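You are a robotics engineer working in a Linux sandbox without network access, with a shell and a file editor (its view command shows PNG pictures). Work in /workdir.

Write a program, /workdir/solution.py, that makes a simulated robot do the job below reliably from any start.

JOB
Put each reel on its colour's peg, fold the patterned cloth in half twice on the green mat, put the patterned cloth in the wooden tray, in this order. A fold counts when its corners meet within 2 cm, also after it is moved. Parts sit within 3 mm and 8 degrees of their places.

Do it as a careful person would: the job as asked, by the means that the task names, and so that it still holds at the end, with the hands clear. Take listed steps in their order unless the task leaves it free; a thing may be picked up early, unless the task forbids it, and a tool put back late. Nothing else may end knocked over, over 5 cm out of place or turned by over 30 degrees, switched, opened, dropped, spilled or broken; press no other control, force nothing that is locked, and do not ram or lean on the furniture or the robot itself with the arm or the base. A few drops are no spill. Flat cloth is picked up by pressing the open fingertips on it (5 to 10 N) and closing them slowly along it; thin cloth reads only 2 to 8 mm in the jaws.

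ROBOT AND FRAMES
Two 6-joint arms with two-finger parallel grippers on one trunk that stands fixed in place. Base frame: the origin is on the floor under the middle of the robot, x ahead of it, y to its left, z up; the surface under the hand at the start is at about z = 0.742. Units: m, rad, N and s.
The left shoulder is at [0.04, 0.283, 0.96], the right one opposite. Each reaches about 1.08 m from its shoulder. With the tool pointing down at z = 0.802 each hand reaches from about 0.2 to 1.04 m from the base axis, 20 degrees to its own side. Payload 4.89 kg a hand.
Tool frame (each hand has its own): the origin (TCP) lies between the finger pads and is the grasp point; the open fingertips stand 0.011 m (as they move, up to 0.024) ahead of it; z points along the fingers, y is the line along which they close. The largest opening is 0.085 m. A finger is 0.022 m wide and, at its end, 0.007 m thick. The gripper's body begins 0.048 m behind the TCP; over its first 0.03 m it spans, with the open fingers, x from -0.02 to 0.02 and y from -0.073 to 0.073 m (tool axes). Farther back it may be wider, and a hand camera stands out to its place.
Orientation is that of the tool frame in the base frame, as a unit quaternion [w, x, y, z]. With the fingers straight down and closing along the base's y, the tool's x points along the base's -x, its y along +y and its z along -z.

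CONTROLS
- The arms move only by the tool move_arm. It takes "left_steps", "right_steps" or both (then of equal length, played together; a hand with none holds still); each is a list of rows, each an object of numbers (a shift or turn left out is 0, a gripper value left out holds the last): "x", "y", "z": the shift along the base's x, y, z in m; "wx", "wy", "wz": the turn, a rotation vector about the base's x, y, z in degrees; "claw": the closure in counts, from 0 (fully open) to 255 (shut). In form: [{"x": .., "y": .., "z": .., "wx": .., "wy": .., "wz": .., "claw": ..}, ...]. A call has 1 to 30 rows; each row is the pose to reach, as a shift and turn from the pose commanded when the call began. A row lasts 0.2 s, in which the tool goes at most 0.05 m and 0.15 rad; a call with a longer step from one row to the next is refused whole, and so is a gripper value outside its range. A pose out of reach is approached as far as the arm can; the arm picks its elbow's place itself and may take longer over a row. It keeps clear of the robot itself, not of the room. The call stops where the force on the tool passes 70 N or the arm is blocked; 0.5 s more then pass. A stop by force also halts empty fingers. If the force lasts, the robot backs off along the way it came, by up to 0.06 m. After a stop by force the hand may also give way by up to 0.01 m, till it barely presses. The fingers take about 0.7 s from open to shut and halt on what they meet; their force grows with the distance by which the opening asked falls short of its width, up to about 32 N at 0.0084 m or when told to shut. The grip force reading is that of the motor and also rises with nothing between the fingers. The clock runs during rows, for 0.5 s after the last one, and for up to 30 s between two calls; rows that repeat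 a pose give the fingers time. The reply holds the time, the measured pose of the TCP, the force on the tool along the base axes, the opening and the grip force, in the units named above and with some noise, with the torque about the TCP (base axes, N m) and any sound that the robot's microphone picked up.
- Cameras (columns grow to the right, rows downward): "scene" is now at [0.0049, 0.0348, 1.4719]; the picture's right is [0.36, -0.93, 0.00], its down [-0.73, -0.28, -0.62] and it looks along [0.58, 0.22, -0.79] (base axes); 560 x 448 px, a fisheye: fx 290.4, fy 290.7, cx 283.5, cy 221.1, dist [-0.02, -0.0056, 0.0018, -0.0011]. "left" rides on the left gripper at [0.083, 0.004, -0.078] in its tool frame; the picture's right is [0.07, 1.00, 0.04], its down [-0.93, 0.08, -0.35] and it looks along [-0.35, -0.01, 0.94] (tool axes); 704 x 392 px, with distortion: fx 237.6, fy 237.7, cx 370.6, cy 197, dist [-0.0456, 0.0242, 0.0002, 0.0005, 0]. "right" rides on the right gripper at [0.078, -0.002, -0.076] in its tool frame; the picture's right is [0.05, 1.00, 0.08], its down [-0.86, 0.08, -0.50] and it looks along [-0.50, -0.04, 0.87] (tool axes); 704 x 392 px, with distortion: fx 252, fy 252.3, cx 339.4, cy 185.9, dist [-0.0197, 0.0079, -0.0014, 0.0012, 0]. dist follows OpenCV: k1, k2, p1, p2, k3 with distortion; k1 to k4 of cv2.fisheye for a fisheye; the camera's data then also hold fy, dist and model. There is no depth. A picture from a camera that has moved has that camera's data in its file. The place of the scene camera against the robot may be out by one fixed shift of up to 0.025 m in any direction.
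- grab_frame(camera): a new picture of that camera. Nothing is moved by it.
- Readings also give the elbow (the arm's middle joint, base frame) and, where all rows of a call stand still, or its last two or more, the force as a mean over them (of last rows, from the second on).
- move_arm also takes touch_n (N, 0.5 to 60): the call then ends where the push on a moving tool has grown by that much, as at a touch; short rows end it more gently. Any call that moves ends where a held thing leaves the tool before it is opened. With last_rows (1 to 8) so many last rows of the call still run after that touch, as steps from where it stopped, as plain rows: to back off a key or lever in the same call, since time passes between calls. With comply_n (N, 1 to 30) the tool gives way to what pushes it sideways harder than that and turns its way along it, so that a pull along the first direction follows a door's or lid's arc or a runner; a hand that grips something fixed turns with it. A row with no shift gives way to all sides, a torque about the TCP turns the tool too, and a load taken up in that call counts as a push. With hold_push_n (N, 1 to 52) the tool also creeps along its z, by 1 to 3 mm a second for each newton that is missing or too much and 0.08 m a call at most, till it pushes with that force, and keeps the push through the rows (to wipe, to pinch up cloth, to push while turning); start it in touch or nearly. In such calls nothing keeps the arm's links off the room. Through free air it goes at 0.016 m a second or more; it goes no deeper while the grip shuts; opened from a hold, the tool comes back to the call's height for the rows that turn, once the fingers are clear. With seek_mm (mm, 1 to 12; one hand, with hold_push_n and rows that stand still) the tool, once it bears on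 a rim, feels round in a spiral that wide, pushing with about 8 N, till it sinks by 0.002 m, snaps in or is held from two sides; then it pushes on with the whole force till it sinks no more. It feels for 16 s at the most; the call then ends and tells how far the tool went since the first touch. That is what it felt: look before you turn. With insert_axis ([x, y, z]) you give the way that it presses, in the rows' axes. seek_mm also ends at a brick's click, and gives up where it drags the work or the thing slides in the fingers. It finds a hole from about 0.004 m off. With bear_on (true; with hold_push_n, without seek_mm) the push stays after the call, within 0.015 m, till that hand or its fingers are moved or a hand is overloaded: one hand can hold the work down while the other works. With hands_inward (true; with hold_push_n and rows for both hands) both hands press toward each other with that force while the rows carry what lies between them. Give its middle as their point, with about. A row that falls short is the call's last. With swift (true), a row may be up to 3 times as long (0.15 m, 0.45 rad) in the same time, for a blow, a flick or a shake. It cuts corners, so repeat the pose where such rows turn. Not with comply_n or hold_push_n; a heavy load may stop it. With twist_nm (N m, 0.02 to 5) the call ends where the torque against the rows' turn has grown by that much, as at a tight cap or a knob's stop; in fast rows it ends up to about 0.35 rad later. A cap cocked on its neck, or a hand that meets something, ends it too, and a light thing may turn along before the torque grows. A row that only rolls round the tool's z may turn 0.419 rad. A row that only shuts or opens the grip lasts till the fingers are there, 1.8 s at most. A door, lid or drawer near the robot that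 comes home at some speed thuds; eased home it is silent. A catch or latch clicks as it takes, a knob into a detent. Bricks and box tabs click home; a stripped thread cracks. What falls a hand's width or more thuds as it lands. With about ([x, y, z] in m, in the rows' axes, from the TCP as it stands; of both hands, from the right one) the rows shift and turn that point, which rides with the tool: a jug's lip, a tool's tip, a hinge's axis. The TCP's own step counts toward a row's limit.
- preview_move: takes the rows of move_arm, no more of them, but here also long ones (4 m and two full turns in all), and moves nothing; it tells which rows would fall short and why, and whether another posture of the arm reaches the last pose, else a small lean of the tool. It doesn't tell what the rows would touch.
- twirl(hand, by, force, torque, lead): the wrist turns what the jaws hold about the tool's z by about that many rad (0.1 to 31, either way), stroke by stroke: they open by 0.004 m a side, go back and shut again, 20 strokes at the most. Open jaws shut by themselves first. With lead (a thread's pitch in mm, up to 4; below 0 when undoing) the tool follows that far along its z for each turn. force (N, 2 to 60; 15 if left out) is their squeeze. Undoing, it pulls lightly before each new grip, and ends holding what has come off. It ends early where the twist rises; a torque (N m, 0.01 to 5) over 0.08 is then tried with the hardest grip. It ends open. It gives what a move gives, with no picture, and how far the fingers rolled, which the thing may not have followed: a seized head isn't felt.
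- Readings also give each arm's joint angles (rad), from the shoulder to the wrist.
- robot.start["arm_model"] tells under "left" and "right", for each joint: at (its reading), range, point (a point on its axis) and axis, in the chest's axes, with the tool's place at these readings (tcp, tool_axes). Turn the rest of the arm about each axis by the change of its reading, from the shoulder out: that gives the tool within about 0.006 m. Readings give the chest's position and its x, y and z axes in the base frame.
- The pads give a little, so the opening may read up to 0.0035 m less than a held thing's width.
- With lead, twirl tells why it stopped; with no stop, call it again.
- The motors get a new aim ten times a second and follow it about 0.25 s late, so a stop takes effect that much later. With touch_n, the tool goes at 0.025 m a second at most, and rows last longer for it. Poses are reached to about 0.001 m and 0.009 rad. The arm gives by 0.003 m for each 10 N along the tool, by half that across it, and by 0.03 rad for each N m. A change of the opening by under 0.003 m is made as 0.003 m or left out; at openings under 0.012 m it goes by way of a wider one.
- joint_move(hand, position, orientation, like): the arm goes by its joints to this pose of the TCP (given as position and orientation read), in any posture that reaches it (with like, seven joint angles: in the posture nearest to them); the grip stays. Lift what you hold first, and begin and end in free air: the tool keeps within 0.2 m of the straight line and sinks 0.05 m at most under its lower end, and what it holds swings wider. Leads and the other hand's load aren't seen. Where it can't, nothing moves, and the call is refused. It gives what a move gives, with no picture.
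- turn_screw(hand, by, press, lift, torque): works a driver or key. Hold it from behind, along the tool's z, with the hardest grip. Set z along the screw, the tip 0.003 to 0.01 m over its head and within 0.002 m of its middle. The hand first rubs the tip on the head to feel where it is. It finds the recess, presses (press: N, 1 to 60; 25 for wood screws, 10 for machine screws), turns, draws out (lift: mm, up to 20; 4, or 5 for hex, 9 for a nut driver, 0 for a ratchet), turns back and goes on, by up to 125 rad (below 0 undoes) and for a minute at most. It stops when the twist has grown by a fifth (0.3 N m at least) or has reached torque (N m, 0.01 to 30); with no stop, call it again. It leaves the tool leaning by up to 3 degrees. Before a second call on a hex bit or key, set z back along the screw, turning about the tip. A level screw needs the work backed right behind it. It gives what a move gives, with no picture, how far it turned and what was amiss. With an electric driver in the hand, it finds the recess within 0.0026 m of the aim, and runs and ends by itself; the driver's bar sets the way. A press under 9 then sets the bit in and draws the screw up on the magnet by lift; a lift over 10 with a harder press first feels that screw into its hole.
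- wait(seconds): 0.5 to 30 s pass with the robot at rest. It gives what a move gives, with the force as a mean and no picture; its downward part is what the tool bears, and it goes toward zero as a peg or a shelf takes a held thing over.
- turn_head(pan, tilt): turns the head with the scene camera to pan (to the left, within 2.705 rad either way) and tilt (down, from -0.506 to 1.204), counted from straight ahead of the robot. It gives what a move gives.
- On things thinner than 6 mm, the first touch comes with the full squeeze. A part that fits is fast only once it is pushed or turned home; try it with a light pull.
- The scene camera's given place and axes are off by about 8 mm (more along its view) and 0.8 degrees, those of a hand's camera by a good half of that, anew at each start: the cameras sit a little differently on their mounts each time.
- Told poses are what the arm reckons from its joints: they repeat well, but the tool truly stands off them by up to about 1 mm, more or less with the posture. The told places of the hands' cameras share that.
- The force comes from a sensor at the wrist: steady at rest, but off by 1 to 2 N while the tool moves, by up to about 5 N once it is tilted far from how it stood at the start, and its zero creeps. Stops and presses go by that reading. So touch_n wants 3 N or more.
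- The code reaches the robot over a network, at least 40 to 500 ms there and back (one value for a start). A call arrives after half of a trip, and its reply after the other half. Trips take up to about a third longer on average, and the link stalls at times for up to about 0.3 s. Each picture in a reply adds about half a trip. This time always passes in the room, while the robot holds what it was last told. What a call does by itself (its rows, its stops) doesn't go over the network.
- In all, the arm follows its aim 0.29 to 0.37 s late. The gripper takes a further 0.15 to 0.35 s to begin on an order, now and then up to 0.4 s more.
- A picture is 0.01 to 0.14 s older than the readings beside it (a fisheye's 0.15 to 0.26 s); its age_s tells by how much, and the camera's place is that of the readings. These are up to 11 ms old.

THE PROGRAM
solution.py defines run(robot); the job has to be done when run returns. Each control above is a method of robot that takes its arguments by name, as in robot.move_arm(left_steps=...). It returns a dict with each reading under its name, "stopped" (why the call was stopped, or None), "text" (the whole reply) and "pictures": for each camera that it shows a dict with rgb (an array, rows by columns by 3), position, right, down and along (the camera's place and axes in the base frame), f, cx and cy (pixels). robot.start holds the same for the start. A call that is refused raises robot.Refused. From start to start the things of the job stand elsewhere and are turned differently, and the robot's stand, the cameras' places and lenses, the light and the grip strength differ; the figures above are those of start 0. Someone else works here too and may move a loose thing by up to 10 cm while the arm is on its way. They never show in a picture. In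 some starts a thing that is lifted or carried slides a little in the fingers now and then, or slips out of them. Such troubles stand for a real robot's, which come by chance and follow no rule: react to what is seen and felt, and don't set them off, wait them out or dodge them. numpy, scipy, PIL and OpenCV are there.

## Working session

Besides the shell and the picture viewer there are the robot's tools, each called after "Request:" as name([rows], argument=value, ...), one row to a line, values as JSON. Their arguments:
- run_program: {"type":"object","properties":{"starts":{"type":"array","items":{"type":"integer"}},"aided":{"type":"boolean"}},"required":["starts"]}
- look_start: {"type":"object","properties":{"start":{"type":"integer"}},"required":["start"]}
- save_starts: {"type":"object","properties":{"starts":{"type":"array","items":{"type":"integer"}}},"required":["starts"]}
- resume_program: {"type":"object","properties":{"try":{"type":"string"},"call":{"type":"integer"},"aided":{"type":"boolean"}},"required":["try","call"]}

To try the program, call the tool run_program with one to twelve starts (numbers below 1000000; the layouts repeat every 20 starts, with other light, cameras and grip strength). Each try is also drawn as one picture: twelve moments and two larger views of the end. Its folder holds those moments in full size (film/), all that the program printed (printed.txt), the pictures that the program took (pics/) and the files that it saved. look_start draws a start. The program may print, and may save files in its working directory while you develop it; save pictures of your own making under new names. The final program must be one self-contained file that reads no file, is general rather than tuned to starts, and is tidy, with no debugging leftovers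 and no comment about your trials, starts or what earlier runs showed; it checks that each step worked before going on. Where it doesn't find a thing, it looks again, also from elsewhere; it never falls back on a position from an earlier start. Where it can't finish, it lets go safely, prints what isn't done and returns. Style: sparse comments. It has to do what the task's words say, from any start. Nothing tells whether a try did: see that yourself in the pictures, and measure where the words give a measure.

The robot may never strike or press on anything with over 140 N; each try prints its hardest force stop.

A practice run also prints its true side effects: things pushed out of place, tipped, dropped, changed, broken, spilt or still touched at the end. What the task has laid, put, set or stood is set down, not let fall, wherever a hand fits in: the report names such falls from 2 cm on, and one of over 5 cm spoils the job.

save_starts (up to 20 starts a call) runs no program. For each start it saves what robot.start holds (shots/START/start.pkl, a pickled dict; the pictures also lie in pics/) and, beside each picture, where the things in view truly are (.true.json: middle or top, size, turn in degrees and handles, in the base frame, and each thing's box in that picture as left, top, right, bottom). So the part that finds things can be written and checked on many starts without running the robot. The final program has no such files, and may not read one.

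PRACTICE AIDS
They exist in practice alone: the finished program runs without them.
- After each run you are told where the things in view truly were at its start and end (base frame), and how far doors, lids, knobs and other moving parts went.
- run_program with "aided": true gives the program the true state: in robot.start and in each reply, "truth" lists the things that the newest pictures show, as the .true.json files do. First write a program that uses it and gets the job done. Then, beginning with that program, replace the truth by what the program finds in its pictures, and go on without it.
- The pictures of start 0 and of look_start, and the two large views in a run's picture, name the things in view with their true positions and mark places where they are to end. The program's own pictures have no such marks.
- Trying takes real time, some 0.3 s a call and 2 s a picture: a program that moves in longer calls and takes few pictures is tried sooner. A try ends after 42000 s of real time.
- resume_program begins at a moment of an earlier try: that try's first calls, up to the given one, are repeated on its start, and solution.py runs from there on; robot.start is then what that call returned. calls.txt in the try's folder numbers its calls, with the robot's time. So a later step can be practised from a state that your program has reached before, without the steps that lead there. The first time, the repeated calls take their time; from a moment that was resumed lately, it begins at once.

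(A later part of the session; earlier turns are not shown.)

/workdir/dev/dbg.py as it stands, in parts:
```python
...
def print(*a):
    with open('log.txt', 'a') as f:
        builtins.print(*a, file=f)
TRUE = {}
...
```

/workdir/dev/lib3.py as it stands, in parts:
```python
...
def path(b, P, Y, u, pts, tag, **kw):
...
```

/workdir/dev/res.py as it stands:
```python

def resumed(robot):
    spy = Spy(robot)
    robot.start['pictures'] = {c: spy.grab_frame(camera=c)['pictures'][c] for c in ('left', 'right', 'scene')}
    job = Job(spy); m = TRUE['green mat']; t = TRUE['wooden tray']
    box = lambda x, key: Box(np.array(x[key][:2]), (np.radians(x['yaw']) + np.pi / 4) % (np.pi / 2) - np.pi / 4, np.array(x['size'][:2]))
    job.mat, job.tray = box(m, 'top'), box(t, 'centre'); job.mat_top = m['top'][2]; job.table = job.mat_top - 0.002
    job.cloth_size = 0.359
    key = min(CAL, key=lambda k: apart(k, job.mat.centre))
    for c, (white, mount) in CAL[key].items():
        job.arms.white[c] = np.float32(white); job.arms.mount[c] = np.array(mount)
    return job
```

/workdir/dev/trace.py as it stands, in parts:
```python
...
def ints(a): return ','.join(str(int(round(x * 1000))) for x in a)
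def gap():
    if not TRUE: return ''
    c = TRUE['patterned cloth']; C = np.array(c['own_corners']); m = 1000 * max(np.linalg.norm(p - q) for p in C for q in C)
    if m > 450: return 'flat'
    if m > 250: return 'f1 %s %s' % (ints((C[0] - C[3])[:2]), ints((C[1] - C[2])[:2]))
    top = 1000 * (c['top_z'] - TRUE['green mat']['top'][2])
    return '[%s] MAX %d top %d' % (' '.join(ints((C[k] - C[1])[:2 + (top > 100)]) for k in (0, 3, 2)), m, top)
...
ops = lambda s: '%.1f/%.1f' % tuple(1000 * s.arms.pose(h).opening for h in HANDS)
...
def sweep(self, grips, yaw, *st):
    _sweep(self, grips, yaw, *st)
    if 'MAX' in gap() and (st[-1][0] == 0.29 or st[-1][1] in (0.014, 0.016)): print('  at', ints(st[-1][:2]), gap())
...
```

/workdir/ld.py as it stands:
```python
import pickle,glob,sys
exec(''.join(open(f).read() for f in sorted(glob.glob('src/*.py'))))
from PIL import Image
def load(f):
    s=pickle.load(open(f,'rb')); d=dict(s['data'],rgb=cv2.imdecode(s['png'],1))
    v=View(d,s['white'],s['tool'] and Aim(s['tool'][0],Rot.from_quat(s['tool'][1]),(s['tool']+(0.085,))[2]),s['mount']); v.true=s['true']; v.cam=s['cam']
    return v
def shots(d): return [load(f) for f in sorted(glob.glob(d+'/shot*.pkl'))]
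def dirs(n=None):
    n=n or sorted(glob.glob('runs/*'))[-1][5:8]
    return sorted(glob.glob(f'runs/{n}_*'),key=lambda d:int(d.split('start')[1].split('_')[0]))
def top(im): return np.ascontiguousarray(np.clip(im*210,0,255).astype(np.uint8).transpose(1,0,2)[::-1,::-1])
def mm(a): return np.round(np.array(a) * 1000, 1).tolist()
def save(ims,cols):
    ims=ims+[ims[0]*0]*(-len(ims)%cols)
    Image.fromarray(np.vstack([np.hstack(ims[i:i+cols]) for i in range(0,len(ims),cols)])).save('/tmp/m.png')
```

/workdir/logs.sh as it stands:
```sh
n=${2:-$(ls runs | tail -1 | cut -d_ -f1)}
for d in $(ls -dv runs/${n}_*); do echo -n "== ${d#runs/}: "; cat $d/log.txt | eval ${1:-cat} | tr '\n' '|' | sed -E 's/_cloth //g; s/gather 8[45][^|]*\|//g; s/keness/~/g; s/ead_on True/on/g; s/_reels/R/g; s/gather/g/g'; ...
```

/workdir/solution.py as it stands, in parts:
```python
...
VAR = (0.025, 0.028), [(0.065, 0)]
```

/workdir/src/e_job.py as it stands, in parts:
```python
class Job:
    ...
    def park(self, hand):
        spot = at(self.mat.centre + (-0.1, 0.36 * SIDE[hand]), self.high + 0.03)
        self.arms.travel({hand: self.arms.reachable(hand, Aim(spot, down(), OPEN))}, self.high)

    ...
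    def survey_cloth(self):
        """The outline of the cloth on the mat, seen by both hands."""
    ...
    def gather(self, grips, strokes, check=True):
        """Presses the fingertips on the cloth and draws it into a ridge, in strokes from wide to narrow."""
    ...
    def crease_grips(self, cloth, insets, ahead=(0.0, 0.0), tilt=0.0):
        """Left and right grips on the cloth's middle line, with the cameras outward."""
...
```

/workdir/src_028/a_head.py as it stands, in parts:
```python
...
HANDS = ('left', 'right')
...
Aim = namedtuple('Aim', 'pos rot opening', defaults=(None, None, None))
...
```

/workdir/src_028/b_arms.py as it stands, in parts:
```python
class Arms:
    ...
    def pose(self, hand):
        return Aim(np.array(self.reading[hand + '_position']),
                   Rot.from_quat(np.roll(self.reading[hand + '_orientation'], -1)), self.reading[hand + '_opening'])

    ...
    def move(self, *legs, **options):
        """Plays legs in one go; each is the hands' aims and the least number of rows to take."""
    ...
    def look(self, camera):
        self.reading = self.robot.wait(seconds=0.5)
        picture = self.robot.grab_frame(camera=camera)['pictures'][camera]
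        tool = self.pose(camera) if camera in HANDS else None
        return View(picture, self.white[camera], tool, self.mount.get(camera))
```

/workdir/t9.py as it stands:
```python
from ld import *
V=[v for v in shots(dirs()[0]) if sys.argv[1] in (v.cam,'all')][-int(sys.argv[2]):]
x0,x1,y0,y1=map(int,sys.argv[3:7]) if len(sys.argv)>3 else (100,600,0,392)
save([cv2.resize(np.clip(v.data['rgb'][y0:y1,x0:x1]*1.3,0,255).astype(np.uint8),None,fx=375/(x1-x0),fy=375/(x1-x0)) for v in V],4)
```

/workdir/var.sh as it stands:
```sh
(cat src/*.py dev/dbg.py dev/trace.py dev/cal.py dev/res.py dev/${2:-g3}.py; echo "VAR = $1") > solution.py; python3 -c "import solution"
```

```bash
cd /workdir && cat > dev/g6.py <<'E'

def run(robot):
    job = resumed(robot); arms = job.arms
    ridged = job.survey_cloth(); job.park('right'); out = []
    for k, inset in enumerate(np.arange(-0.008, 0.09, 0.004)):
        grips = {'left': job.crease_grips(ridged, (inset, 0))['left']}
        if not k: job.sweep(grips, ridged.yaw, (0, 0.08, 0, 1, 0.03), (0, 0.005, 0, 3, 0.03))
        job.sweep(grips, ridged.yaw, (0, 0.005, 0, 1), (0, 0.005, 0, 4, 0))
        out.append('%d:%.1f/%d' % (round(inset * 1000), 1000 * arms.pose('left').opening, arms.reading['left_gripper_force']))
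        if k % 8 == 0: arms.look('left')
        job.sweep(grips, ridged.yaw, (0, 0.005, 0, 2, 0.022))
    print(' '.join(out), gap())
E
bash var.sh "0" g6
```

```text
(no output)
```

Request:
resume_program(try="045_start1103", call=246, aided=true)

```text
start 1103: the program ran to its end; ended at 639 s after 68 calls; force stops 0; side effects: wax print is still touched; picture: runs/049_start1103/film.png
truly, at the start (base frame, m): blue thread reel middle [0.664, -0.271, 0.755], turned 95.0 degrees; yellow thread reel middle [0.63, -0.125, 0.755], turned -1.0 degrees; red thread reel middle [0.651, -0.188, 0.755], turned 104.0 degrees; patterned cloth middle [0.785, 0.15, 0.736], its own corners [[0.971, -0.022, 0.735], [0.96, 0.334, 0.735], [0.6, 0.324, 0.735], [0.612, -0.036, 0.735]], 100% lying open; green mat top [0.765, 0.145, 0.735], turned 92.0 degrees; order tray top [0.861, -0.249, 0.738], turned -99.0 degrees; reel holder middle [0.59, -0.267, 0.755], turned -78.0 degrees; wooden tray middle [0.861, -0.249, 0.748], turned -99.0 degrees
truly, at the end (base frame, m): blue thread reel middle [0.578, -0.207, 0.768], turned -153.0 degrees; yellow thread reel middle [0.59, -0.268, 0.768], turned -43.0 degrees; red thread reel middle [0.603, -0.328, 0.768], turned 98.0 degrees; patterned cloth middle [0.751, 0.145, 0.739], its own corners [[0.879, 0.248, 0.735], [0.625, 0.246, 0.738], [0.624, 0.244, 0.737], [0.899, 0.225, 0.735]], 41% lying open; green mat top [0.765, 0.145, 0.735], turned 92.0 degrees; order tray top [0.861, -0.249, 0.738], turned -99.0 degrees; reel holder middle [0.59, -0.267, 0.755], turned -78.0 degrees; wooden tray middle [0.861, -0.249, 0.748], turned -99.0 degrees
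```

```bash
cd /workdir; bash logs.sh; python3 t9.py left 4 270 470 110 270
```

```text
== 049_start1103: 176,280,168,314 0.97 f1 -1,10 -3,1|-8:1.1/88 -4:1.1/88 0:1.1/88 4:1.4/88 8:1.4/89 12:1.4/88 16:1.4/88 20:1.4/88 24:1.4/88 28:1.4/89 32:1.4/89 36:1.4/88 40:1.4/88 44:1.4/88 48:1.4/88 52:1.4/88 56:1.4/89 60:1.4/88 64:1.4/89 68:1.4/89 72:1.4/88 76:1.4/88 80:1.4/88 84:1.4/88 88:1.4/88 f1 -20,23 1,2|
```

View /tmp/m.png

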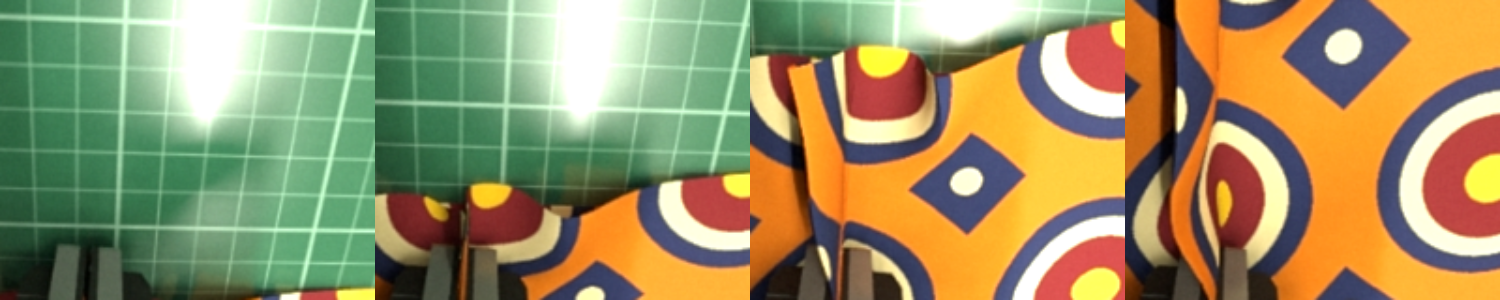

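```bash
cd /workdir && cat > dev/g5.py <<'E'

def run(robot):
    job = resumed(robot); arms = job.arms
    ridged = job.survey_cloth()
    grips = job.crease_grips(ridged, VAR[0], (0.0005, 0.003), 4)
    job.gather(grips, VAR[1]); yaw = ridged.yaw
    print([l for l in arms.reading['text'].split('\n')][:3])
    def see(tag):
        C = np.array(TRUE['patterned cloth']['own_corners']); print(tag, ops(job), [ints(C[k] - C[1]) for k in (0, 3, 2)], [round(arms.reading[h + '_gripper_force']) for h in HANDS], [arms.reading[h + '_wrist_force'][2] for h in HANDS], arms.reading['t'])
    see('g')
    arms.move((dict.fromkeys(grips, Aim(opening=0)), 1)); see('shut')
    job.sweep(grips, yaw, (0, 0.004, 0, 1)); see('up')
    arms.move((dict.fromkeys(grips, Aim(opening=0)), 1)); see('shut')
    for st in ((0, 0.07, 5, 5), (0, 0.175, 15, 4), (0.15, 0.175, 35, 8)):
        job.sweep(grips, yaw, st); arms.look('left'); see(st[1])
E
bash var.sh "(0.025, 0.028), [(0.05, 0)]" g5
```

```text
(no output)
```

Request:
resume_program(try="045_start1103", call=246, aided=true)

```text
start 1103: the program ran to its end; ended at 551 s after 26 calls; force stops 0; side effects: wax print is still touched; picture: runs/050_start1103/film.png
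truly, at the start (base frame, m): blue thread reel middle [0.664, -0.271, 0.755], turned 95.0 degrees; yellow thread reel middle [0.63, -0.125, 0.755], turned -1.0 degrees; red thread reel middle [0.651, -0.188, 0.755], turned 104.0 degrees; patterned cloth middle [0.785, 0.15, 0.736], its own corners [[0.971, -0.022, 0.735], [0.96, 0.334, 0.735], [0.6, 0.324, 0.735], [0.612, -0.036, 0.735]], 100% lying open; green mat top [0.765, 0.145, 0.735], turned 92.0 degrees; order tray top [0.861, -0.249, 0.738], turned -99.0 degrees; reel holder middle [0.59, -0.267, 0.755], turned -78.0 degrees; wooden tray middle [0.861, -0.249, 0.748], turned -99.0 degrees
truly, at the end (base frame, m): patterned cloth middle [0.91, 0.123, 0.852], its own corners [[0.944, 0.221, 0.79], [0.903, 0.218, 0.775], [0.903, 0.194, 0.755], [0.889, 0.099, 0.735]], 11% lying open; green mat top [0.765, 0.145, 0.735], turned 92.0 degrees; glue bottle middle [1.026, 0.523, 0.82], turned -136.0 degrees; wooden tray middle [0.861, -0.249, 0.748], turned -99.0 degrees
```

```bash
cd /workdir; bash logs.sh
```

```text
== 050_start1103: 176,280,168,314 0.97 f1 -1,10 -3,1|~ 0.94|g 1.4/2.2|['t: 535.2', 'left_position: [0.7542, 0.203, 0.76]', 'left_orientation: [0.027, 0.713, 0.7, -0.024]']|g 1.4/2.2 ['247,3,0', '247,-6,-1', '0,-1,-1'] [89, 32] [5.8, 6.0] 535.2|shut 1.4/2.2 ['247,3,0', '247,-6,-1', '0,-1,-1'] [89, 33] [6.0, 5.8] 536.4|up 1.4/2.2 ['247,4,0', '246,-5,-1', '1,1,-1'] [88, 32] [1.7, 2.4] 537.6|shut 1.4/2.2 ['247,3,0', '247,-6,-1', '1,0,-1'] [88, 34] [1.3, 2.1] 538.9|0.07 1.4/2.2 ['191,10,0', '202,-18,0', '3,1,0'] [88, 33] [0.6, -2.5] 542.2|0.175 1.4/2.2 ['42,5,13', '-5,-109,-40', '4,-21,-18'] [89, 33] [0.8, -2.8] 546.1|0.175 1.4/2.2 ['41,3,15', '-14,-119,-40', '1,-24,-20'] [89, 34] [1.0, -3.4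] 550.6|
```

```bash
cd /workdir && cat > /tmp/v.py <<'E'
import sys; sys.path.insert(0,'.')
from ld import *
L=lambda d:[v for v in shots(d) if v.cam=='left']
a=L('runs/046_start1103'); b=L('runs/047_start1103'); c=L('runs/050_start1103')
ims=[]
for v,(y,x) in ((a[1],(150,280)),(a[2],(180,280)),(a[3],(170,280)),(b[2],(150,280)),(b[3],(150,280)),(c[2],(160,280))):
    r=np.clip((v.data['rgb'][y:y+70,x:x+90]/255.)**0.6*290,0,255).astype(np.uint8)
    ims.append(cv2.resize(r,None,fx=5,fy=5,interpolation=cv2.INTER_CUBIC))
save(ims,3)
E
python3 /tmp/v.py
```

```text
(no output)
```

View /tmp/m.png

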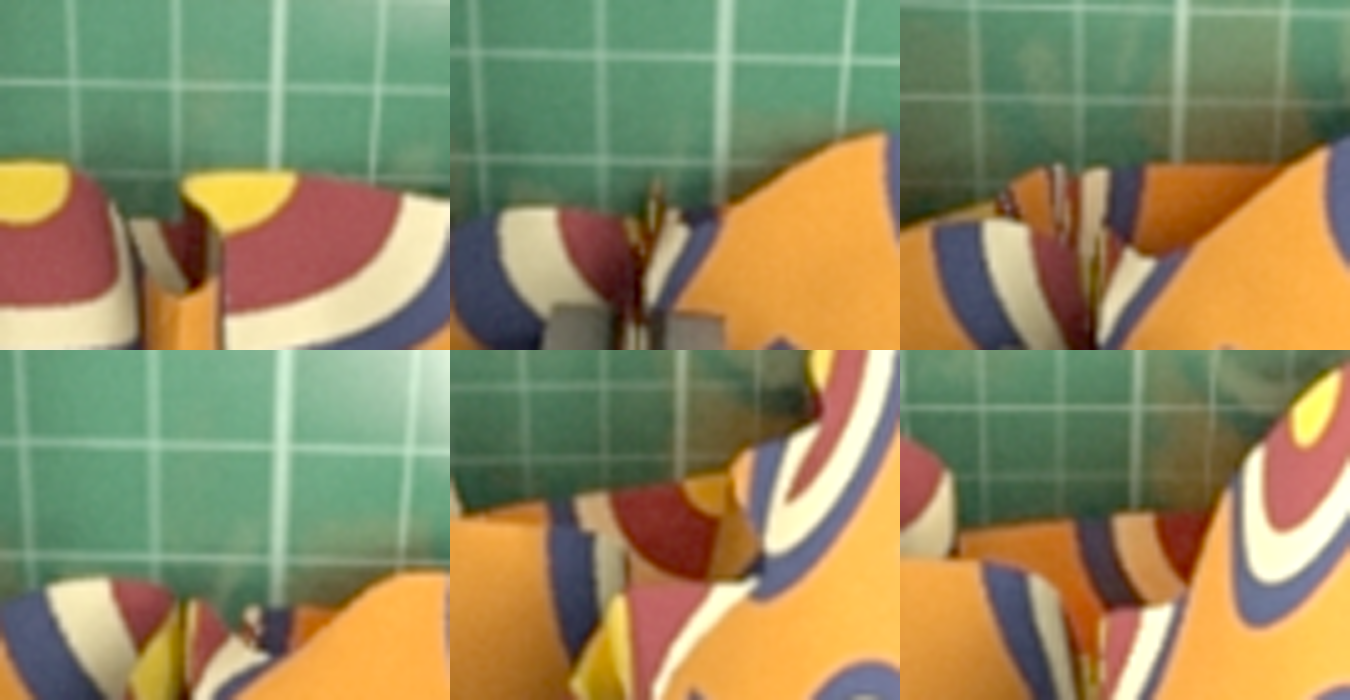

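```bash
cd /workdir && ls && wc -l src/*.py && cat src/a_head.py src/b_arms.py
```

```text
__pycache__
crop.py
dev
ed.py
ld.py
logs.sh
mont.py
pics
runs
shots
show.py
side.py
solution.py
src
src_024
src_028
start0
t1.py
t10.py
t11.py
t12.py
t13.py
t2.py
t3.py
t4.py
t5.py
t6.py
t7.py
t8.py
t9.py
var.sh
   59 src/a_head.py
   80 src/b_arms.py
   75 src/c_view.py
  272 src/d_see.py
  470 src/e_job.py
  956 total
"""Puts the reels on their pegs, folds the cloth twice on the mat and lays it in the tray."""
from collections import namedtuple
from contextlib import suppress
from itertools import combinations, product

import cv2
import numpy as np
from scipy import ndimage
from scipy.optimize import least_squares
from scipy.spatial.transform import Rotation as Rot

HANDS = ('left', 'right')
SIDE = {'left': 1, 'right': -1}
UP = np.array([0.0, 0.0, 1.0])
ROUGH_TABLE = 0.742
OPEN = 0.085
TIP = 0.0245
HUES = {'red': 357, 'yellow': 46, 'blue': 228}
REEL_HEIGHT, REEL_RADIUS, GRIP_DEPTH = 0.042, 0.015, 0.008
SEAT_HEIGHT, PEG_SPACING, RIM_HEIGHT = 0.012, 0.06, 0.031

Aim = namedtuple('Aim', 'pos rot opening', defaults=(None, None, None))
Box = namedtuple('Box', 'centre yaw size')


class Trouble(Exception):
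    pass


class Retry(Trouble):
    """A trouble after which the step can be begun again."""


def at(xy, z):
    return np.array([xy[0], xy[1], z])


def heading(yaw):
    return np.array([np.cos(yaw), np.sin(yaw), 0.0])


def apart(a, b):
    return float(np.hypot(a[0] - b[0], a[1] - b[1]))


def half_turn(yaw):
    """The heading of the same line, within a quarter turn of straight ahead."""
    return (yaw + np.pi / 2) % np.pi - np.pi / 2


def down(yaw=0.0, lean=0.0, toward=0.0):
    """Fingers down and turned by yaw, their tips leaning by lean degrees toward a heading."""
    tilt = Rot.from_rotvec(heading(toward - np.pi / 2) * np.radians(lean))
    return tilt * Rot.from_rotvec(UP * yaw) * Rot.from_quat([0, 1, 0, 0])


def tip_length(opening):
    return np.interp(opening, [0, 0.031, 0.045, 0.065, OPEN], [TIP, 0.0243, 0.0227, 0.0186, 0.011])


class Arms:
    """Straight moves of the two hands, and pictures from the cameras."""

    def __init__(self, robot):
        self.robot, self.reading = robot, robot.start
        self.aim = {hand: self.pose(hand) for hand in HANDS}
        self.mount = {hand: np.zeros(6) for hand in HANDS}
        self.white = {camera: white_of(picture) for camera, picture in robot.start['pictures'].items()}

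    def pose(self, hand):
        return Aim(np.array(self.reading[hand + '_position']),
                   Rot.from_quat(np.roll(self.reading[hand + '_orientation'], -1)), self.reading[hand + '_opening'])

    @staticmethod
    def overreach(hand, aim):
        """The level shift by which an aim lies too far from the shoulder, or too near."""
        wrist = aim.pos - aim.rot.apply(UP * 0.242) - (0.06, 0.42 * SIDE[hand], 0.96)
        farthest = np.hypot(np.sqrt(0.80 ** 2 - wrist[2] ** 2) + 0.09, 0.127)
        radius = np.hypot(*wrist[:2])
        return at(wrist, 0) * (1 - np.clip(radius, 0.28, farthest) / radius)

    def reachable(self, hand, aim):
        return aim._replace(pos=aim.pos - self.overreach(hand, aim))

    def move(self, *legs, **options):
        """Plays legs in one go; each is the hands' aims and the least number of rows to take."""
        paths = {hand: [self.aim[hand]] for hand in legs[0][0]}
        for aims, rows in legs:
            steps = {}
            for hand, aim in aims.items():
                last = paths[hand][-1]
                shift = np.zeros(3) if aim.pos is None else aim.pos - last.pos
                turn = np.zeros(3) if aim.rot is None else (aim.rot * last.rot.inv()).as_rotvec()
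                rows = int(np.ceil(max(rows, np.linalg.norm(shift) / 0.048, np.linalg.norm(turn) / 0.14)))
                steps[hand] = last, shift, turn
            for hand, (last, shift, turn) in steps.items():
                paths[hand] += [Aim(last.pos + shift * k, Rot.from_rotvec(turn * k) * last.rot, aims[hand].opening)
                                for k in np.arange(1, rows + 1) / rows]
        for first in range(1, len(paths[hand]), 30):
            part = {hand: path[first:first + 30] for hand, path in paths.items()}
            rows = {hand + '_steps': [self.row(hand, aim) for aim in path] for hand, path in part.items()}
            self.reading = self.robot.move_arm(**rows, **options)
            stop, short = self.reading['stopped'], 'out of reach' in self.reading['text']
            for hand, path in part.items():
                self.aim[hand] = self.pose(hand) if stop or short or 'hold_push_n' in options else path[-1]
            if stop and 'left the tool' in stop:
                raise Retry('something slipped out of the fingers')
            if short:
                raise Trouble('a pose is out of reach')
            if stop and not options:
                raise Trouble(stop)
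            if stop:
                return True
        return False

    def row(self, hand, aim):
        base = self.aim[hand]
        change = [*(aim.pos - base.pos), *(aim.rot * base.rot.inv()).as_rotvec(degrees=True)]
        row = dict(zip(('x', 'y', 'z', 'wx', 'wy', 'wz'), map(float, change)))
        if aim.opening is not None:
            row['claw'] = float(np.clip(255 * (1 - aim.opening / OPEN), 0, 255))
        return row

    def go(self, hand, pos=None, rot=None, opening=None, rows=1, **options):
        return self.move(({hand: Aim(pos, rot, opening)}, rows), **options)

    def travel(self, aims, clear):
        """Up to a clear height, across, and down to the aims."""
        def above(hand, aim):
            return self.reachable(hand, aim._replace(pos=at(aim.pos, max(aim.pos[2], clear))))
        self.move(({hand: above(hand, self.aim[hand]._replace(opening=None)) for hand in aims}, 1),
                  ({hand: above(hand, aim) for hand, aim in aims.items()}, 1), (aims, 1))

    def look(self, camera):
        self.reading = self.robot.wait(seconds=0.5)
        picture = self.robot.grab_frame(camera=camera)['pictures'][camera]
        tool = self.pose(camera) if camera in HANDS else None
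        return View(picture, self.white[camera], tool, self.mount.get(camera))
```

```bash
cd /workdir && cat src/e_job.py
```

```text
class Job:
    def __init__(self, robot):
        self.robot = robot
        self.arms = Arms(robot)
        self.table = self.mat_top = ROUGH_TABLE
        self.mat = self.tray = self.reel_area = self.cloth_size = self.cloth_views = None
        self.reels, self.pegs = {}, {}

    @property
    def high(self):
        return self.table + 0.3

    def park(self, hand):
        spot = at(self.mat.centre + (-0.1, 0.36 * SIDE[hand]), self.high + 0.03)
        self.arms.travel({hand: self.arms.reachable(hand, Aim(spot, down(), OPEN))}, self.high)

    def look_from(self, hand, spot, height, rot, clear=0.0):
        aim = self.arms.reachable(hand, Aim(at(spot, self.table + height), rot))
        self.arms.travel({hand: aim}, max(clear, aim.pos[2]))
        return self.arms.look(hand)

    def get_bearings(self):
        self.scan_table()
        heights = []
        for hand in HANDS:
            heights.append(self.calibrate(hand))
            self.park(hand)
        self.mat_top = np.mean(heights) - 0.001
        self.table = self.mat_top - 0.002

    def scan_table(self):
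        """Rough places of the mat, the tray and the reels, from the head."""
        grid = Grid((0.75, 0.0), 0.7, 0.004)
        for head in (None, (0.0, 0.9), (-0.5, 0.9), (0.5, 0.9), (0.0, 0.6)):
            if head:
                self.arms.travel({hand: Aim(np.array([0.5, 0.6 * SIDE[hand], self.high + 0.1])) for hand in HANDS},
                                 self.high + 0.1)
                self.robot.turn_head(pan=head[0], tilt=head[1])
            image = self.arms.look('scene').sample(grid.points(self.table + 0.01))[0]
            self.mat = find_mat(image, grid)
            self.tray = self.mat and find_tray(image, grid, self.mat)
            if not self.tray:
                continue
            free = (outside(self.mat, grid.xy) > 0.01) & (outside(self.tray, grid.xy) > 0.01)
            together = np.min([blurred(mask & free, grid, 0.06) for mask in colour_masks(image).values()], axis=0)
            if together.max() > 0.005:
                self.reel_area = grid.xy.reshape(-1, 2)[together.argmax()]
                return
        raise Trouble('the mat, the cloth, the tray or the reels are not in sight')

    def calibrate(self, hand):
        """Fits the hand's camera to views of the cloth's pattern and gives the cloth's height."""
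        side = SIDE[hand]
        poses = ((down(), 0.3), (down(1.3 * side), 0.17), (down(0, 25), 0.2),
                 (down(-0.6 * side, 20, -1.3 * side), 0.2), (down(-1.57 * side), 0.22))
        for nearer in (0.05, 0.0, 0.1):
            spot = self.mat.centre - (nearer, 0)
            views = [self.look_from(hand, spot, height, rot) for rot, height in poses]
            fit = fit_mount(views, self.mat.centre)
            if fit is not None:
                self.arms.mount[hand] = fit[:6]
                return fit[6]
        raise Trouble(f'the {hand} camera gives no steady view of the cloth')

    # Reels

    def place_reels(self):
        for _ in range(12):
            loose = self.survey_reels()
            if not loose:
                return
            fallen = [colour for colour in loose if self.reels[colour][2] < self.table + 2 * REEL_RADIUS]
            with suppress(Retry):
                if fallen:
                    self.right_reel(fallen[0])
                else:
                    self.place_reel(max(loose, key=lambda colour: self.roomiest(colour, self.reels[colour])))
            self.arms.go('right', at(self.arms.aim['right'].pos, self.table + 0.12))
            self.arms.go('right', rot=down(), opening=OPEN)
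        raise Trouble('a reel does not go on its peg')

    def survey_reels(self):
        """Finds all reels and pegs, and gives the colours of the reels that are not seated yet."""
        self.reels, discs, looks = {}, {colour: [] for colour in HUES}, []
        seat = self.table + SEAT_HEIGHT
        for offset in ((0.02, 0), (0.15, 0), (-0.06, 0), (0.28, 0), (0.04, -0.1), (0.07, 0.2)):
            spot = self.reel_area + offset
            views = [self.look_from('right', spot + (0, y), 0.24, down()) for y in (0.11, -0.11)]
            looks.append((views, spot))
            self.reels.update(find_reels(views, spot, self.table))
            for view, colour in product(views, HUES):
                discs[colour] += filter(self.off_cloth, find_discs(view, colour, spot, seat))
                top = self.reels.get(colour)
                if top is not None and top[2] > seat + 0.033 and on_own_disc(view, colour, at(top, seat)):
                    discs[colour].append(at(top, seat))
            self.pegs = find_pegs(discs)
            if self.pegs and len(self.reels) == len(HUES):
                break
        for colour, (views, spot) in product(self.pegs.keys() - self.reels.keys(), looks):
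            for middle in filter(self.off_cloth, find_fallen(views, colour, spot, self.table)):
                if apart(middle, self.pegs[colour]) > 0.015:
                    self.reels.setdefault(colour, middle)
        if not self.pegs or len(self.reels) < len(HUES):
            raise Trouble('a reel or its peg is not in sight')
        self.reel_area = np.mean(list(self.pegs.values()), axis=0)[:2]
        return [colour for colour in HUES if apart(self.reels[colour], self.pegs[colour]) > 0.008]

    def off_cloth(self, spot):
        return outside(self.mat, spot[:2]) > -0.04

    def room(self, colour, spot, yaw):
        """The room beside the open fingers at a reel's place."""
        others = [place[:2] for name, place in self.reels.items() if name != colour]
        others += [peg[:2] for peg in self.pegs.values() if apart(peg, spot) > 0.02]
        fingers = np.array(list(product((-0.011, 0, 0.011), (-0.04, -0.03, -0.022, 0.022, 0.03, 0.04))))
        points = spot[:2] + fingers @ box_axes(yaw)
        to_rim = abs(outside(self.tray, points) + 0.004).min() - 0.004
        return min(np.linalg.norm(points[:, None] - others, axis=-1).min() - REEL_RADIUS, to_rim, 0.02)

    def roomiest(self, colour, spot):
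        """The most room that any turn of the hand gives, and that turn."""
        return max((self.room(colour, spot, yaw) - 0.002 * abs(yaw), yaw) for yaw in np.radians(np.arange(-90, 91, 6)))

    def close_look(self, spot, yaw, find):
        """Hovers beside a spot until the thing found there is seen from nearly straight above."""
        for _ in range(3):
            view = self.look_from('right', spot + heading(yaw) * 0.045, 0.11, down(yaw))
            found = min(find(view), key=lambda point: apart(point, spot), default=None)
            if found is None or apart(found, spot) < 0.008:
                return found
            spot = found
        return None

    def lift_reel(self):
        """Shuts the jaws gently, then firmly, and lifts the reel between them."""
        arms = self.arms
        wide = arms.pose('right').opening
        arms.go('right', opening=wide - 0.013, rows=2)
        arms.go('right', opening=0.0, rows=3)
        if arms.pose('right').opening < 0.018:
            arms.go('right', opening=wide, rows=3)
            raise Retry('the fingers do not hold the reel')
        arms.go('right', at(arms.aim['right'].pos, self.table + 0.11), rows=4)

    def place_reel(self, colour):
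        arms, known = self.arms, self.reels[colour]
        yaw = self.roomiest(colour, known)[1]
        arms.travel({'right': Aim(at(known, self.table + 0.11), down(yaw), 0.046)}, self.table + 0.11)
        top = self.close_look(known, yaw, lambda view: find_bores(view, known, known[2], 0.025))
        if top is None:
            raise Retry('the reel has been moved')
        grasp = top - UP * GRIP_DEPTH
        arms.go('right', top + UP * 0.035)
        if arms.go('right', grasp, touch_n=5):
            raise Retry('the fingers do not get round the reel')
        self.lift_reel()
        seat = self.pegs[colour]
        peg = self.close_look(seat, self.roomiest(colour, seat)[1],
                              lambda view: find_discs(view, colour, seat, seat[2], 0.05))
        if peg is None or not self.thread_on(peg + UP * (REEL_HEIGHT - GRIP_DEPTH)):
            arms.travel({'right': Aim(grasp + UP * 0.02, down(yaw))}, self.table + 0.11)
            arms.go('right', grasp - UP * 0.003, touch_n=4)
        arms.go('right', opening=0.042, rows=3)

    def right_reel(self, colour):
        """Stands a fallen reel up in the empty tray; one that lies hemmed in is first laid there by its ends."""
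        arms, known = self.arms, self.reels[colour]
        thread = self.close_look(known, 0, lambda view: find_threads(view, colour, known, known[2], 0.06))
        if thread is None:
            raise Retry('the reel has been moved')
        axis, across = thread[2], half_turn(thread[2] + np.pi / 2)
        if self.room(colour, thread, axis) < min(0.003, self.room(colour, thread, across)):
            take, put, opening = down(across), down(-np.pi / 2), 0.06
        else:
            take, put, opening = down(axis, 20, axis), down(-1.48, -70, -1.48), 0.046
        arms.travel({'right': Aim(at(thread, self.table + 0.075), take, opening)}, self.table + 0.11)
        spot = thread[:2] - take.apply(UP * 0.027)[:2]
        arms.go('right', at(spot, self.table + 0.065))
        arms.go('right', at(spot, self.table + 0.015), touch_n=4)
        arms.go('right', arms.aim['right'].pos + UP * 0.004)
        self.lift_reel()
        spot = self.tray.centre + (-0.05, 0.04)
        arms.travel({'right': arms.reachable('right', Aim(at(spot, self.table + 0.06), put))}, self.table + 0.13)
        arms.go('right', at(arms.aim['right'].pos, self.table + 0.022), touch_n=4)
        arms.go('right', opening=arms.pose('right').opening + 0.005, rows=3)
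        arms.go('right', opening=0.065, rows=3)

    def thread_on(self, home):
        """Lowers the held reel over a peg and tells whether it went down."""
        arms = self.arms
        arms.go('right', at(home, arms.aim['right'].pos[2]), rows=3)
        arms.go('right', home + UP * 0.045, rows=2)
        below = home - UP * 0.007
        for push in (dict(pos=below, touch_n=4), dict(pos=below, touch_n=8), dict(rows=2, hold_push_n=8, seek_mm=6)):
            arms.go('right', **push)
            if arms.pose('right').pos[2] < home[2] + 0.016:
                return True
        return False

    def survey_tray(self):
        for _ in range(2):
            centre = self.tray.centre
            views = [self.look_from('right', centre + (x, 0), 0.3, down(0, lean)) for x, lean in ((-0.05, 0), (0.05, 15))]
            grid = Grid(centre, 0.35, 0.002)
            image = mosaic(views, grid, self.table + RIM_HEIGHT)
            tray = find_tray(image, grid, self.mat)
            if tray:
                self.tray = tray
                return image, grid
            self.scan_table()
        raise Trouble('the tray is not in sight')

    # Cloth

    def survey_cloth(self):
        """The outline of the cloth on the mat, seen by both hands."""
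        arms, centre = self.arms, self.mat.centre
        for spread in (0.13, 0.17, 0.1):
            aims = {hand: Aim(at(centre + (0, spread * side), self.high), down(-side * np.pi / 2), OPEN)
                    for hand, side in SIDE.items()}
            for hand, aim in aims.items():
                while arms.overreach(hand, aim)[0] > 0:
                    aim.pos[0] -= 0.01
            arms.travel(aims, self.high)
            grid = Grid(centre, 0.36, 0.0015)
            self.cloth_views = [arms.look(hand) for hand in HANDS]
            image = mosaic(self.cloth_views, grid, self.mat_top + 0.003)
            outline = find_outline(image, grid)
            if outline:
                self.mat = find_mat(image, grid) or self.mat
                return outline
        raise Trouble('the cloth is not in sight')

    def likeness(self, hand, spot):
        """How well the cloth under a hand agrees with the last survey."""
        grid, z = Grid(spot, 0.14, 0.002), self.mat_top + 0.003
        pair = [mosaic(views, grid, z) for views in ([self.arms.look(hand)], self.cloth_views)]
        both = ndimage.binary_erosion(pair[0].any(-1) & pair[1].any(-1), iterations=4)
        return np.corrcoef([blurred(excess(image, 'r', 'g'), grid, 0.005)[both] for image in pair])[0, 1]

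    def touch_down(self, grips, opening, check=True):
        """Sets the open fingertips on the grips' spots."""
        def above(hand, height):
            spot, rot, _ = grips[hand]
            return Aim(spot + UP * height - rot.apply(UP * tip_length(opening)), rot, opening)
        self.arms.move(*[({hand: above(hand, height) for hand in grips}, 2) for height in (0.08, 0.03)])
        hand = next(iter(grips))
        if check and self.likeness(hand, grips[hand].pos) < 0.6:
            raise Retry('the cloth has been moved')
        for hand in grips:
            if not self.arms.go(hand, above(hand, -0.015).pos, touch_n=3):
                raise Retry('the fingers do not meet the cloth')
        return {hand: above(hand, 0).pos for hand in grips}

    def gather(self, grips, strokes, check=True):
        """Presses the fingertips on the cloth and draws it into a ridge, in strokes from wide to narrow."""
        arms = self.arms
        places = self.touch_down(grips, strokes[0][0], check)
        for k, (wide, narrow) in enumerate(strokes):
            if k:
                arms.move(({hand: Aim(arms.aim[hand].pos - UP * 0.002, opening=wide) for hand in grips}, 1))
            steps = np.linspace(wide, narrow, int(np.ceil((wide - narrow) / 0.0135)) + 1)[1:]
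            openings = [None] * 4 + list(steps) + [0] * (0 if narrow else 4)
            arms.move(*[(dict.fromkeys(grips, Aim(opening=opening)), 1) for opening in openings], hold_push_n=6)
            if narrow:
                raised = {hand: Aim(at(places[hand], arms.pose(hand).pos[2] + 0.006), grips[hand].rot) for hand in grips}
                arms.move((raised, 2), (dict.fromkeys(grips, Aim(opening=0.04)), 1))

    def sweep(self, grips, yaw, *stations):
        """Leads the fingertips through stations: way ahead of the spots, height, lean, rows, opening."""
        self.arms.move(*[({hand: station(grip, yaw, ahead, height, lean, *opening) for hand, grip in grips.items()}, rows)
                         for ahead, height, lean, rows, *opening in stations])

    def check_hold(self, hands):
        if min(self.arms.pose(hand).opening for hand in hands) < 0.0007:
            raise Retry('the fingers do not hold the cloth')

    def slide(self, spot, yaw, *goals):
        """Presses the left hand on the cloth and slides it through goals: place, turn and rows."""
        arms = self.arms
        self.park('right')
        self.touch_down({'left': Aim(at(spot, self.mat_top), down(yaw - np.pi / 2))}, OPEN)
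        z = arms.aim['left'].pos[2]
        legs = [({'left': arms.reachable('left', Aim(at(place, z), down(yaw - np.pi / 2 + turn)))}, rows)
                for place, turn, rows in goals]
        arms.move(({'left': Aim()}, 2), *legs, hold_push_n=4)
        arms.go('left', arms.aim['left'].pos + UP * 0.05, rows=2)

    def crease_grips(self, cloth, insets, ahead=(0.0, 0.0), tilt=0.0):
        """Left and right grips on the cloth's middle line, with the cameras outward."""
        grips = {}
        for (hand, side), inset, forward in zip(SIDE.items(), insets, ahead):
            spot = cloth.middle[hand] + np.array([forward, -side * inset]) @ box_axes(cloth.yaw)
            rot = down(cloth.yaw - side * np.pi / 2, tilt, cloth.yaw - side * np.pi / 2)
            grips[hand] = Aim(at(spot, self.mat_top), rot)
        return grips

    def hang_and_lay(self, grips, yaw, hang, centre, height):
        """Lifts the cloth by its middle line so that the halves hang together, and trails it down."""
        self.check_hold(grips)
        self.sweep(grips, yaw, (0, 0.025, 0, 3))
        self.check_hold(grips)
        self.sweep(grips, yaw, (0, hang + 0.05, 15, 6))
        shift = at(centre, self.mat_top) - heading(yaw) * 0.08 - np.mean([grip.pos for grip in grips.values()], axis=0)
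        for (hand, grip), extreme in product(grips.items(), ((0.29, hang + 0.05, 35), (-0.035, 0.05, 45))):
            shift -= self.arms.overreach(hand, station(Aim(grip.pos + shift, grip.rot), yaw, *extreme))
        ends = {hand: Aim(grip.pos + shift, grip.rot) for hand, grip in grips.items()}
        self.sweep(ends, yaw, (0.29, hang + 0.05, 35, 8))
        self.sweep(ends, yaw, (0.27, hang + 0.035, 35, 1), (0.15, hang - 0.015, 30, 5),
                   (0.09, hang - 0.06, 35, 3), (0, height, 45, 6))
        self.sweep(ends, yaw, (0, height + 0.004, 45, 3, 0.016), (-0.035, height + 0.04, 45, 3), (0, 0.1, 20, 4))

    def fold_first(self):
        for _ in range(3):
            cloth = self.survey_cloth()
            self.cloth_size = self.cloth_size or max(cloth.length, cloth.width)
            grips = self.crease_grips(cloth, (0.032, 0.032), (0.001, 0.001))
            beyond = sum(self.arms.overreach(hand, station(grip, cloth.yaw, 0, 0, 0))[:2] for hand, grip in grips.items())
            if np.linalg.norm(beyond) < 0.003:
                break
            way = -beyond / np.linalg.norm(beyond)
            self.slide(cloth.centre + way * 0.1, cloth.yaw, (cloth.centre + way * 0.105 - beyond, 0, 8))
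        if not cloth.measures(self.cloth_size, self.cloth_size, 0.13):
            raise Trouble('the cloth does not lie open')
        self.gather(grips, [(0.036, 0.012), (0.04, 0)])
        self.hang_and_lay(grips, cloth.yaw, cloth.length / 2 - 0.032, self.mat.centre, 0.012)

    def nearer(self, spot, margin):
        """A place by a spot on the mat where the right hand reaches a margin farther left."""
        for step in range(11):
            place = spot - np.multiply((0.003, 0.01), step)
            if not self.arms.overreach('right', Aim(at(place + (0, margin), self.table), down())).any():
                break
        return place

    def turn_half(self):
        """Turns the halved cloth lengthwise, with its open side on the left."""
        cloth = self.survey_cloth()
        if not cloth.measures(self.cloth_size / 2, self.cloth_size, 0.02):
            raise Trouble('the first fold is not even')
        middle, turn = self.mat.centre, np.pi / 2 + self.mat.yaw - cloth.yaw
        self.slide(cloth.centre, cloth.yaw, (middle, turn, 17), (self.nearer(middle, 0), turn, 8))

    def fold_second(self):
        cloth = self.survey_cloth()
        if not cloth.measures(self.cloth_size, self.cloth_size / 2, 0.13):
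            raise Trouble('the halved cloth does not lie lengthwise')
        # Both layers rise together only near the first crease, so the ridge is begun there and led across.
        self.gather({'right': self.crease_grips(cloth, (0, 0.045))['right']}, [(0.036, 0.012), (0.04, 0.012)])
        self.gather({'right': self.crease_grips(cloth, (0, 0.11))['right']}, [(0.045, 0.012)], check=False)
        ridged = self.survey_cloth()
        grips = self.crease_grips(ridged, (0.025, 0.028), (0.0005, 0.003), 4)
        self.gather(grips, [(0.05, 0)])
        self.hang_and_lay(grips, ridged.yaw, ridged.length / 2 - 0.023, cloth.centre, 0.014)

    def turn_quarter(self):
        """Turns the folded cloth so that its last crease faces the tray."""
        cloth = self.survey_cloth()
        if not cloth.measures(self.cloth_size / 2, self.cloth_size / 2, 0.03):
            raise Trouble('the second fold is not even')
        sideways = heading(self.tray.yaw)[:2]
        goal = self.mat.centre + sideways * np.clip((self.tray.centre - self.mat.centre) @ sideways, -0.08, 0.08)
        self.slide(cloth.centre, cloth.yaw, (self.nearer(goal, 0.03), self.tray.yaw + np.pi / 2 - cloth.yaw, 20))

    def scoop(self, edge, yaw):
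        """Slides the rear finger along the mat under a bulging crease while the jaws shut."""
        grips = {'right': Aim(at(edge, self.mat_top + 0.0015), down(yaw - np.pi / 2, 12, yaw - np.pi / 2))}
        self.sweep(grips, yaw, (-0.02, 0.2, 50, 1, 0.05), rear_tip(-0.02, 0.04, 50, 3, 0.05))
        way = ((-0.02, 4, 0.05), (0.021, 4, 0.05), (0.029, 3, 0.03), (0.037, 3, 0.015), (0.045, 5, 0))
        self.sweep(grips, yaw, *[rear_tip(ahead, 0, 50, rows, opening) for ahead, rows, opening in way])
        self.sweep(grips, yaw, (0.03, 0.03, 50, 3), (-0.02, 0.055, 50, 4))

    def turn_up(self, edge, yaw):
        """Pushes a flat crease up like a hem with the rear finger's pad while the jaws shut."""
        arms = self.arms
        grips = {'right': Aim(at(edge, self.mat_top), down(yaw - np.pi / 2))}
        self.sweep(grips, yaw, rear_tip(-0.015, 0.1, 12, 1, 0.065), rear_tip(-0.015, 0.008, 12, 3, 0.065))
        hover = arms.aim['right'].pos
        arms.go('right', hover - UP * 0.02, rows=8, touch_n=3)
        level = arms.pose('right').pos[2] - hover[2] + 0.008
        way = ((0.012, 0, 5, 0.065), (0.027, 0.01, 4, 0.05), (0.035, 0.01, 3, 0.03), (0.04, 0.01, 3, 0.013),
               (0.042, 0.01, 5, 0))
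        self.sweep(grips, yaw, *[rear_tip(ahead, level + rise, 12, rows, opening) for ahead, rise, rows, opening in way])
        self.sweep(grips, yaw, (0.03, 0.03, 25, 3), (-0.02, 0.055, 50, 4))

    def take_crease(self):
        """Takes the folded cloth by its last crease and gives its outline."""
        for take in (self.turn_up, self.scoop, self.turn_up, self.scoop):
            cloth = self.survey_cloth()
            self.park('left')
            self.survey_tray()
            with suppress(Retry):
                take(cloth.middle['right'], cloth.yaw + np.pi / 2)
                self.check_hold(['right'])
                return cloth
            self.let_go()
        raise Trouble('the fingers do not get hold of the folded cloth')

    def trail_into_tray(self):
        """Draws the cloth by its crease over the rim, so that its corners stay together."""
        last = 0.025 - self.take_crease().width / 2
        tray = self.tray
        yaw = tray.yaw + np.pi / 2
        end = {'right': Aim(at(tray.centre, self.table + 0.005), down(tray.yaw, 12, tray.yaw))}
        self.sweep(end, yaw, (tray.size[1] / 2 + 0.02, 0.055, 50, 8))
        self.sweep(end, yaw, (0, 0.05, 50, 10), (last, 0.045, 40, 8), (last, 0.016, 35, 5))
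        self.sweep(end, yaw, (last, 0.022, 35, 3, 0.025), (last - 0.018, 0.04, 35, 3), (last - 0.045, 0.1, 35, 3))

    def check_tray(self):
        image, grid = self.survey_tray()
        cloth = find_cloth(image, grid)
        if cloth is None or np.mean(outside(self.tray, grid.xy[cloth]) > 0) > 0.05:
            raise Trouble('the cloth does not lie within the tray')

    # Order of work

    def let_go(self):
        """Sets down whatever the hands hold and lifts them clear."""
        arms = self.arms
        for hand in HANDS:
            pose = arms.pose(hand)
            if pose.opening < 0.035:
                if pose.opening > 0.0007 and pose.pos[2] > self.table + 0.04:
                    arms.go(hand, at(pose.pos, self.table + 0.035), touch_n=4)
                arms.go(hand, opening=pose.opening + 0.014, rows=3)
        arms.move(({hand: arms.reachable(hand, Aim(at(aim.pos, max(aim.pos[2], self.table + 0.12)), aim.rot))
                    for hand, aim in arms.aim.items()}, 3))

    def attempt(self, step, tries=3):
        for remaining in reversed(range(tries)):
            try:
                return step()
            except Retry:
                if not remaining:
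                    raise
                self.let_go()

    def work(self):
        stages = {'reels on their pegs': (self.get_bearings, self.survey_tray, self.place_reels),
                  'first fold': (self.fold_first, self.turn_half),
                  'second fold': (self.fold_second, self.turn_quarter),
                  'cloth in the tray': (self.trail_into_tray, self.check_tray)}
        undone = list(stages)
        try:
            for name, steps in stages.items():
                for step in steps:
                    self.attempt(step)
                undone.remove(name)
        except (Trouble, self.robot.Refused) as trouble:
            print(f'Not done: {", ".join(undone)} ({trouble}).')
            with suppress(Trouble, self.robot.Refused):
                self.let_go()


def station(grip, yaw, ahead, height, lean, opening=None):
    """The aim that puts the shut fingertips ahead of and above a grip's spot, leaning along yaw."""
    rot = Rot.from_rotvec(heading(yaw - np.pi / 2) * np.radians(lean)) * grip.rot
    return Aim(grip.pos + heading(yaw) * ahead + UP * height - rot.apply(UP * TIP), rot, opening)


def rear_tip(ahead, height, lean, rows, opening):
    """The station that puts the tip of the rear finger there while the jaws stand open."""
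    sin, cos, short = np.sin(np.radians(lean)), np.cos(np.radians(lean)), TIP - tip_length(opening)
    return (ahead + opening / 2 * cos + short * sin, height + (opening / 2 + 0.007) * sin - short * cos,
            lean, rows, opening)


def run(robot):
    Job(robot).work()
```

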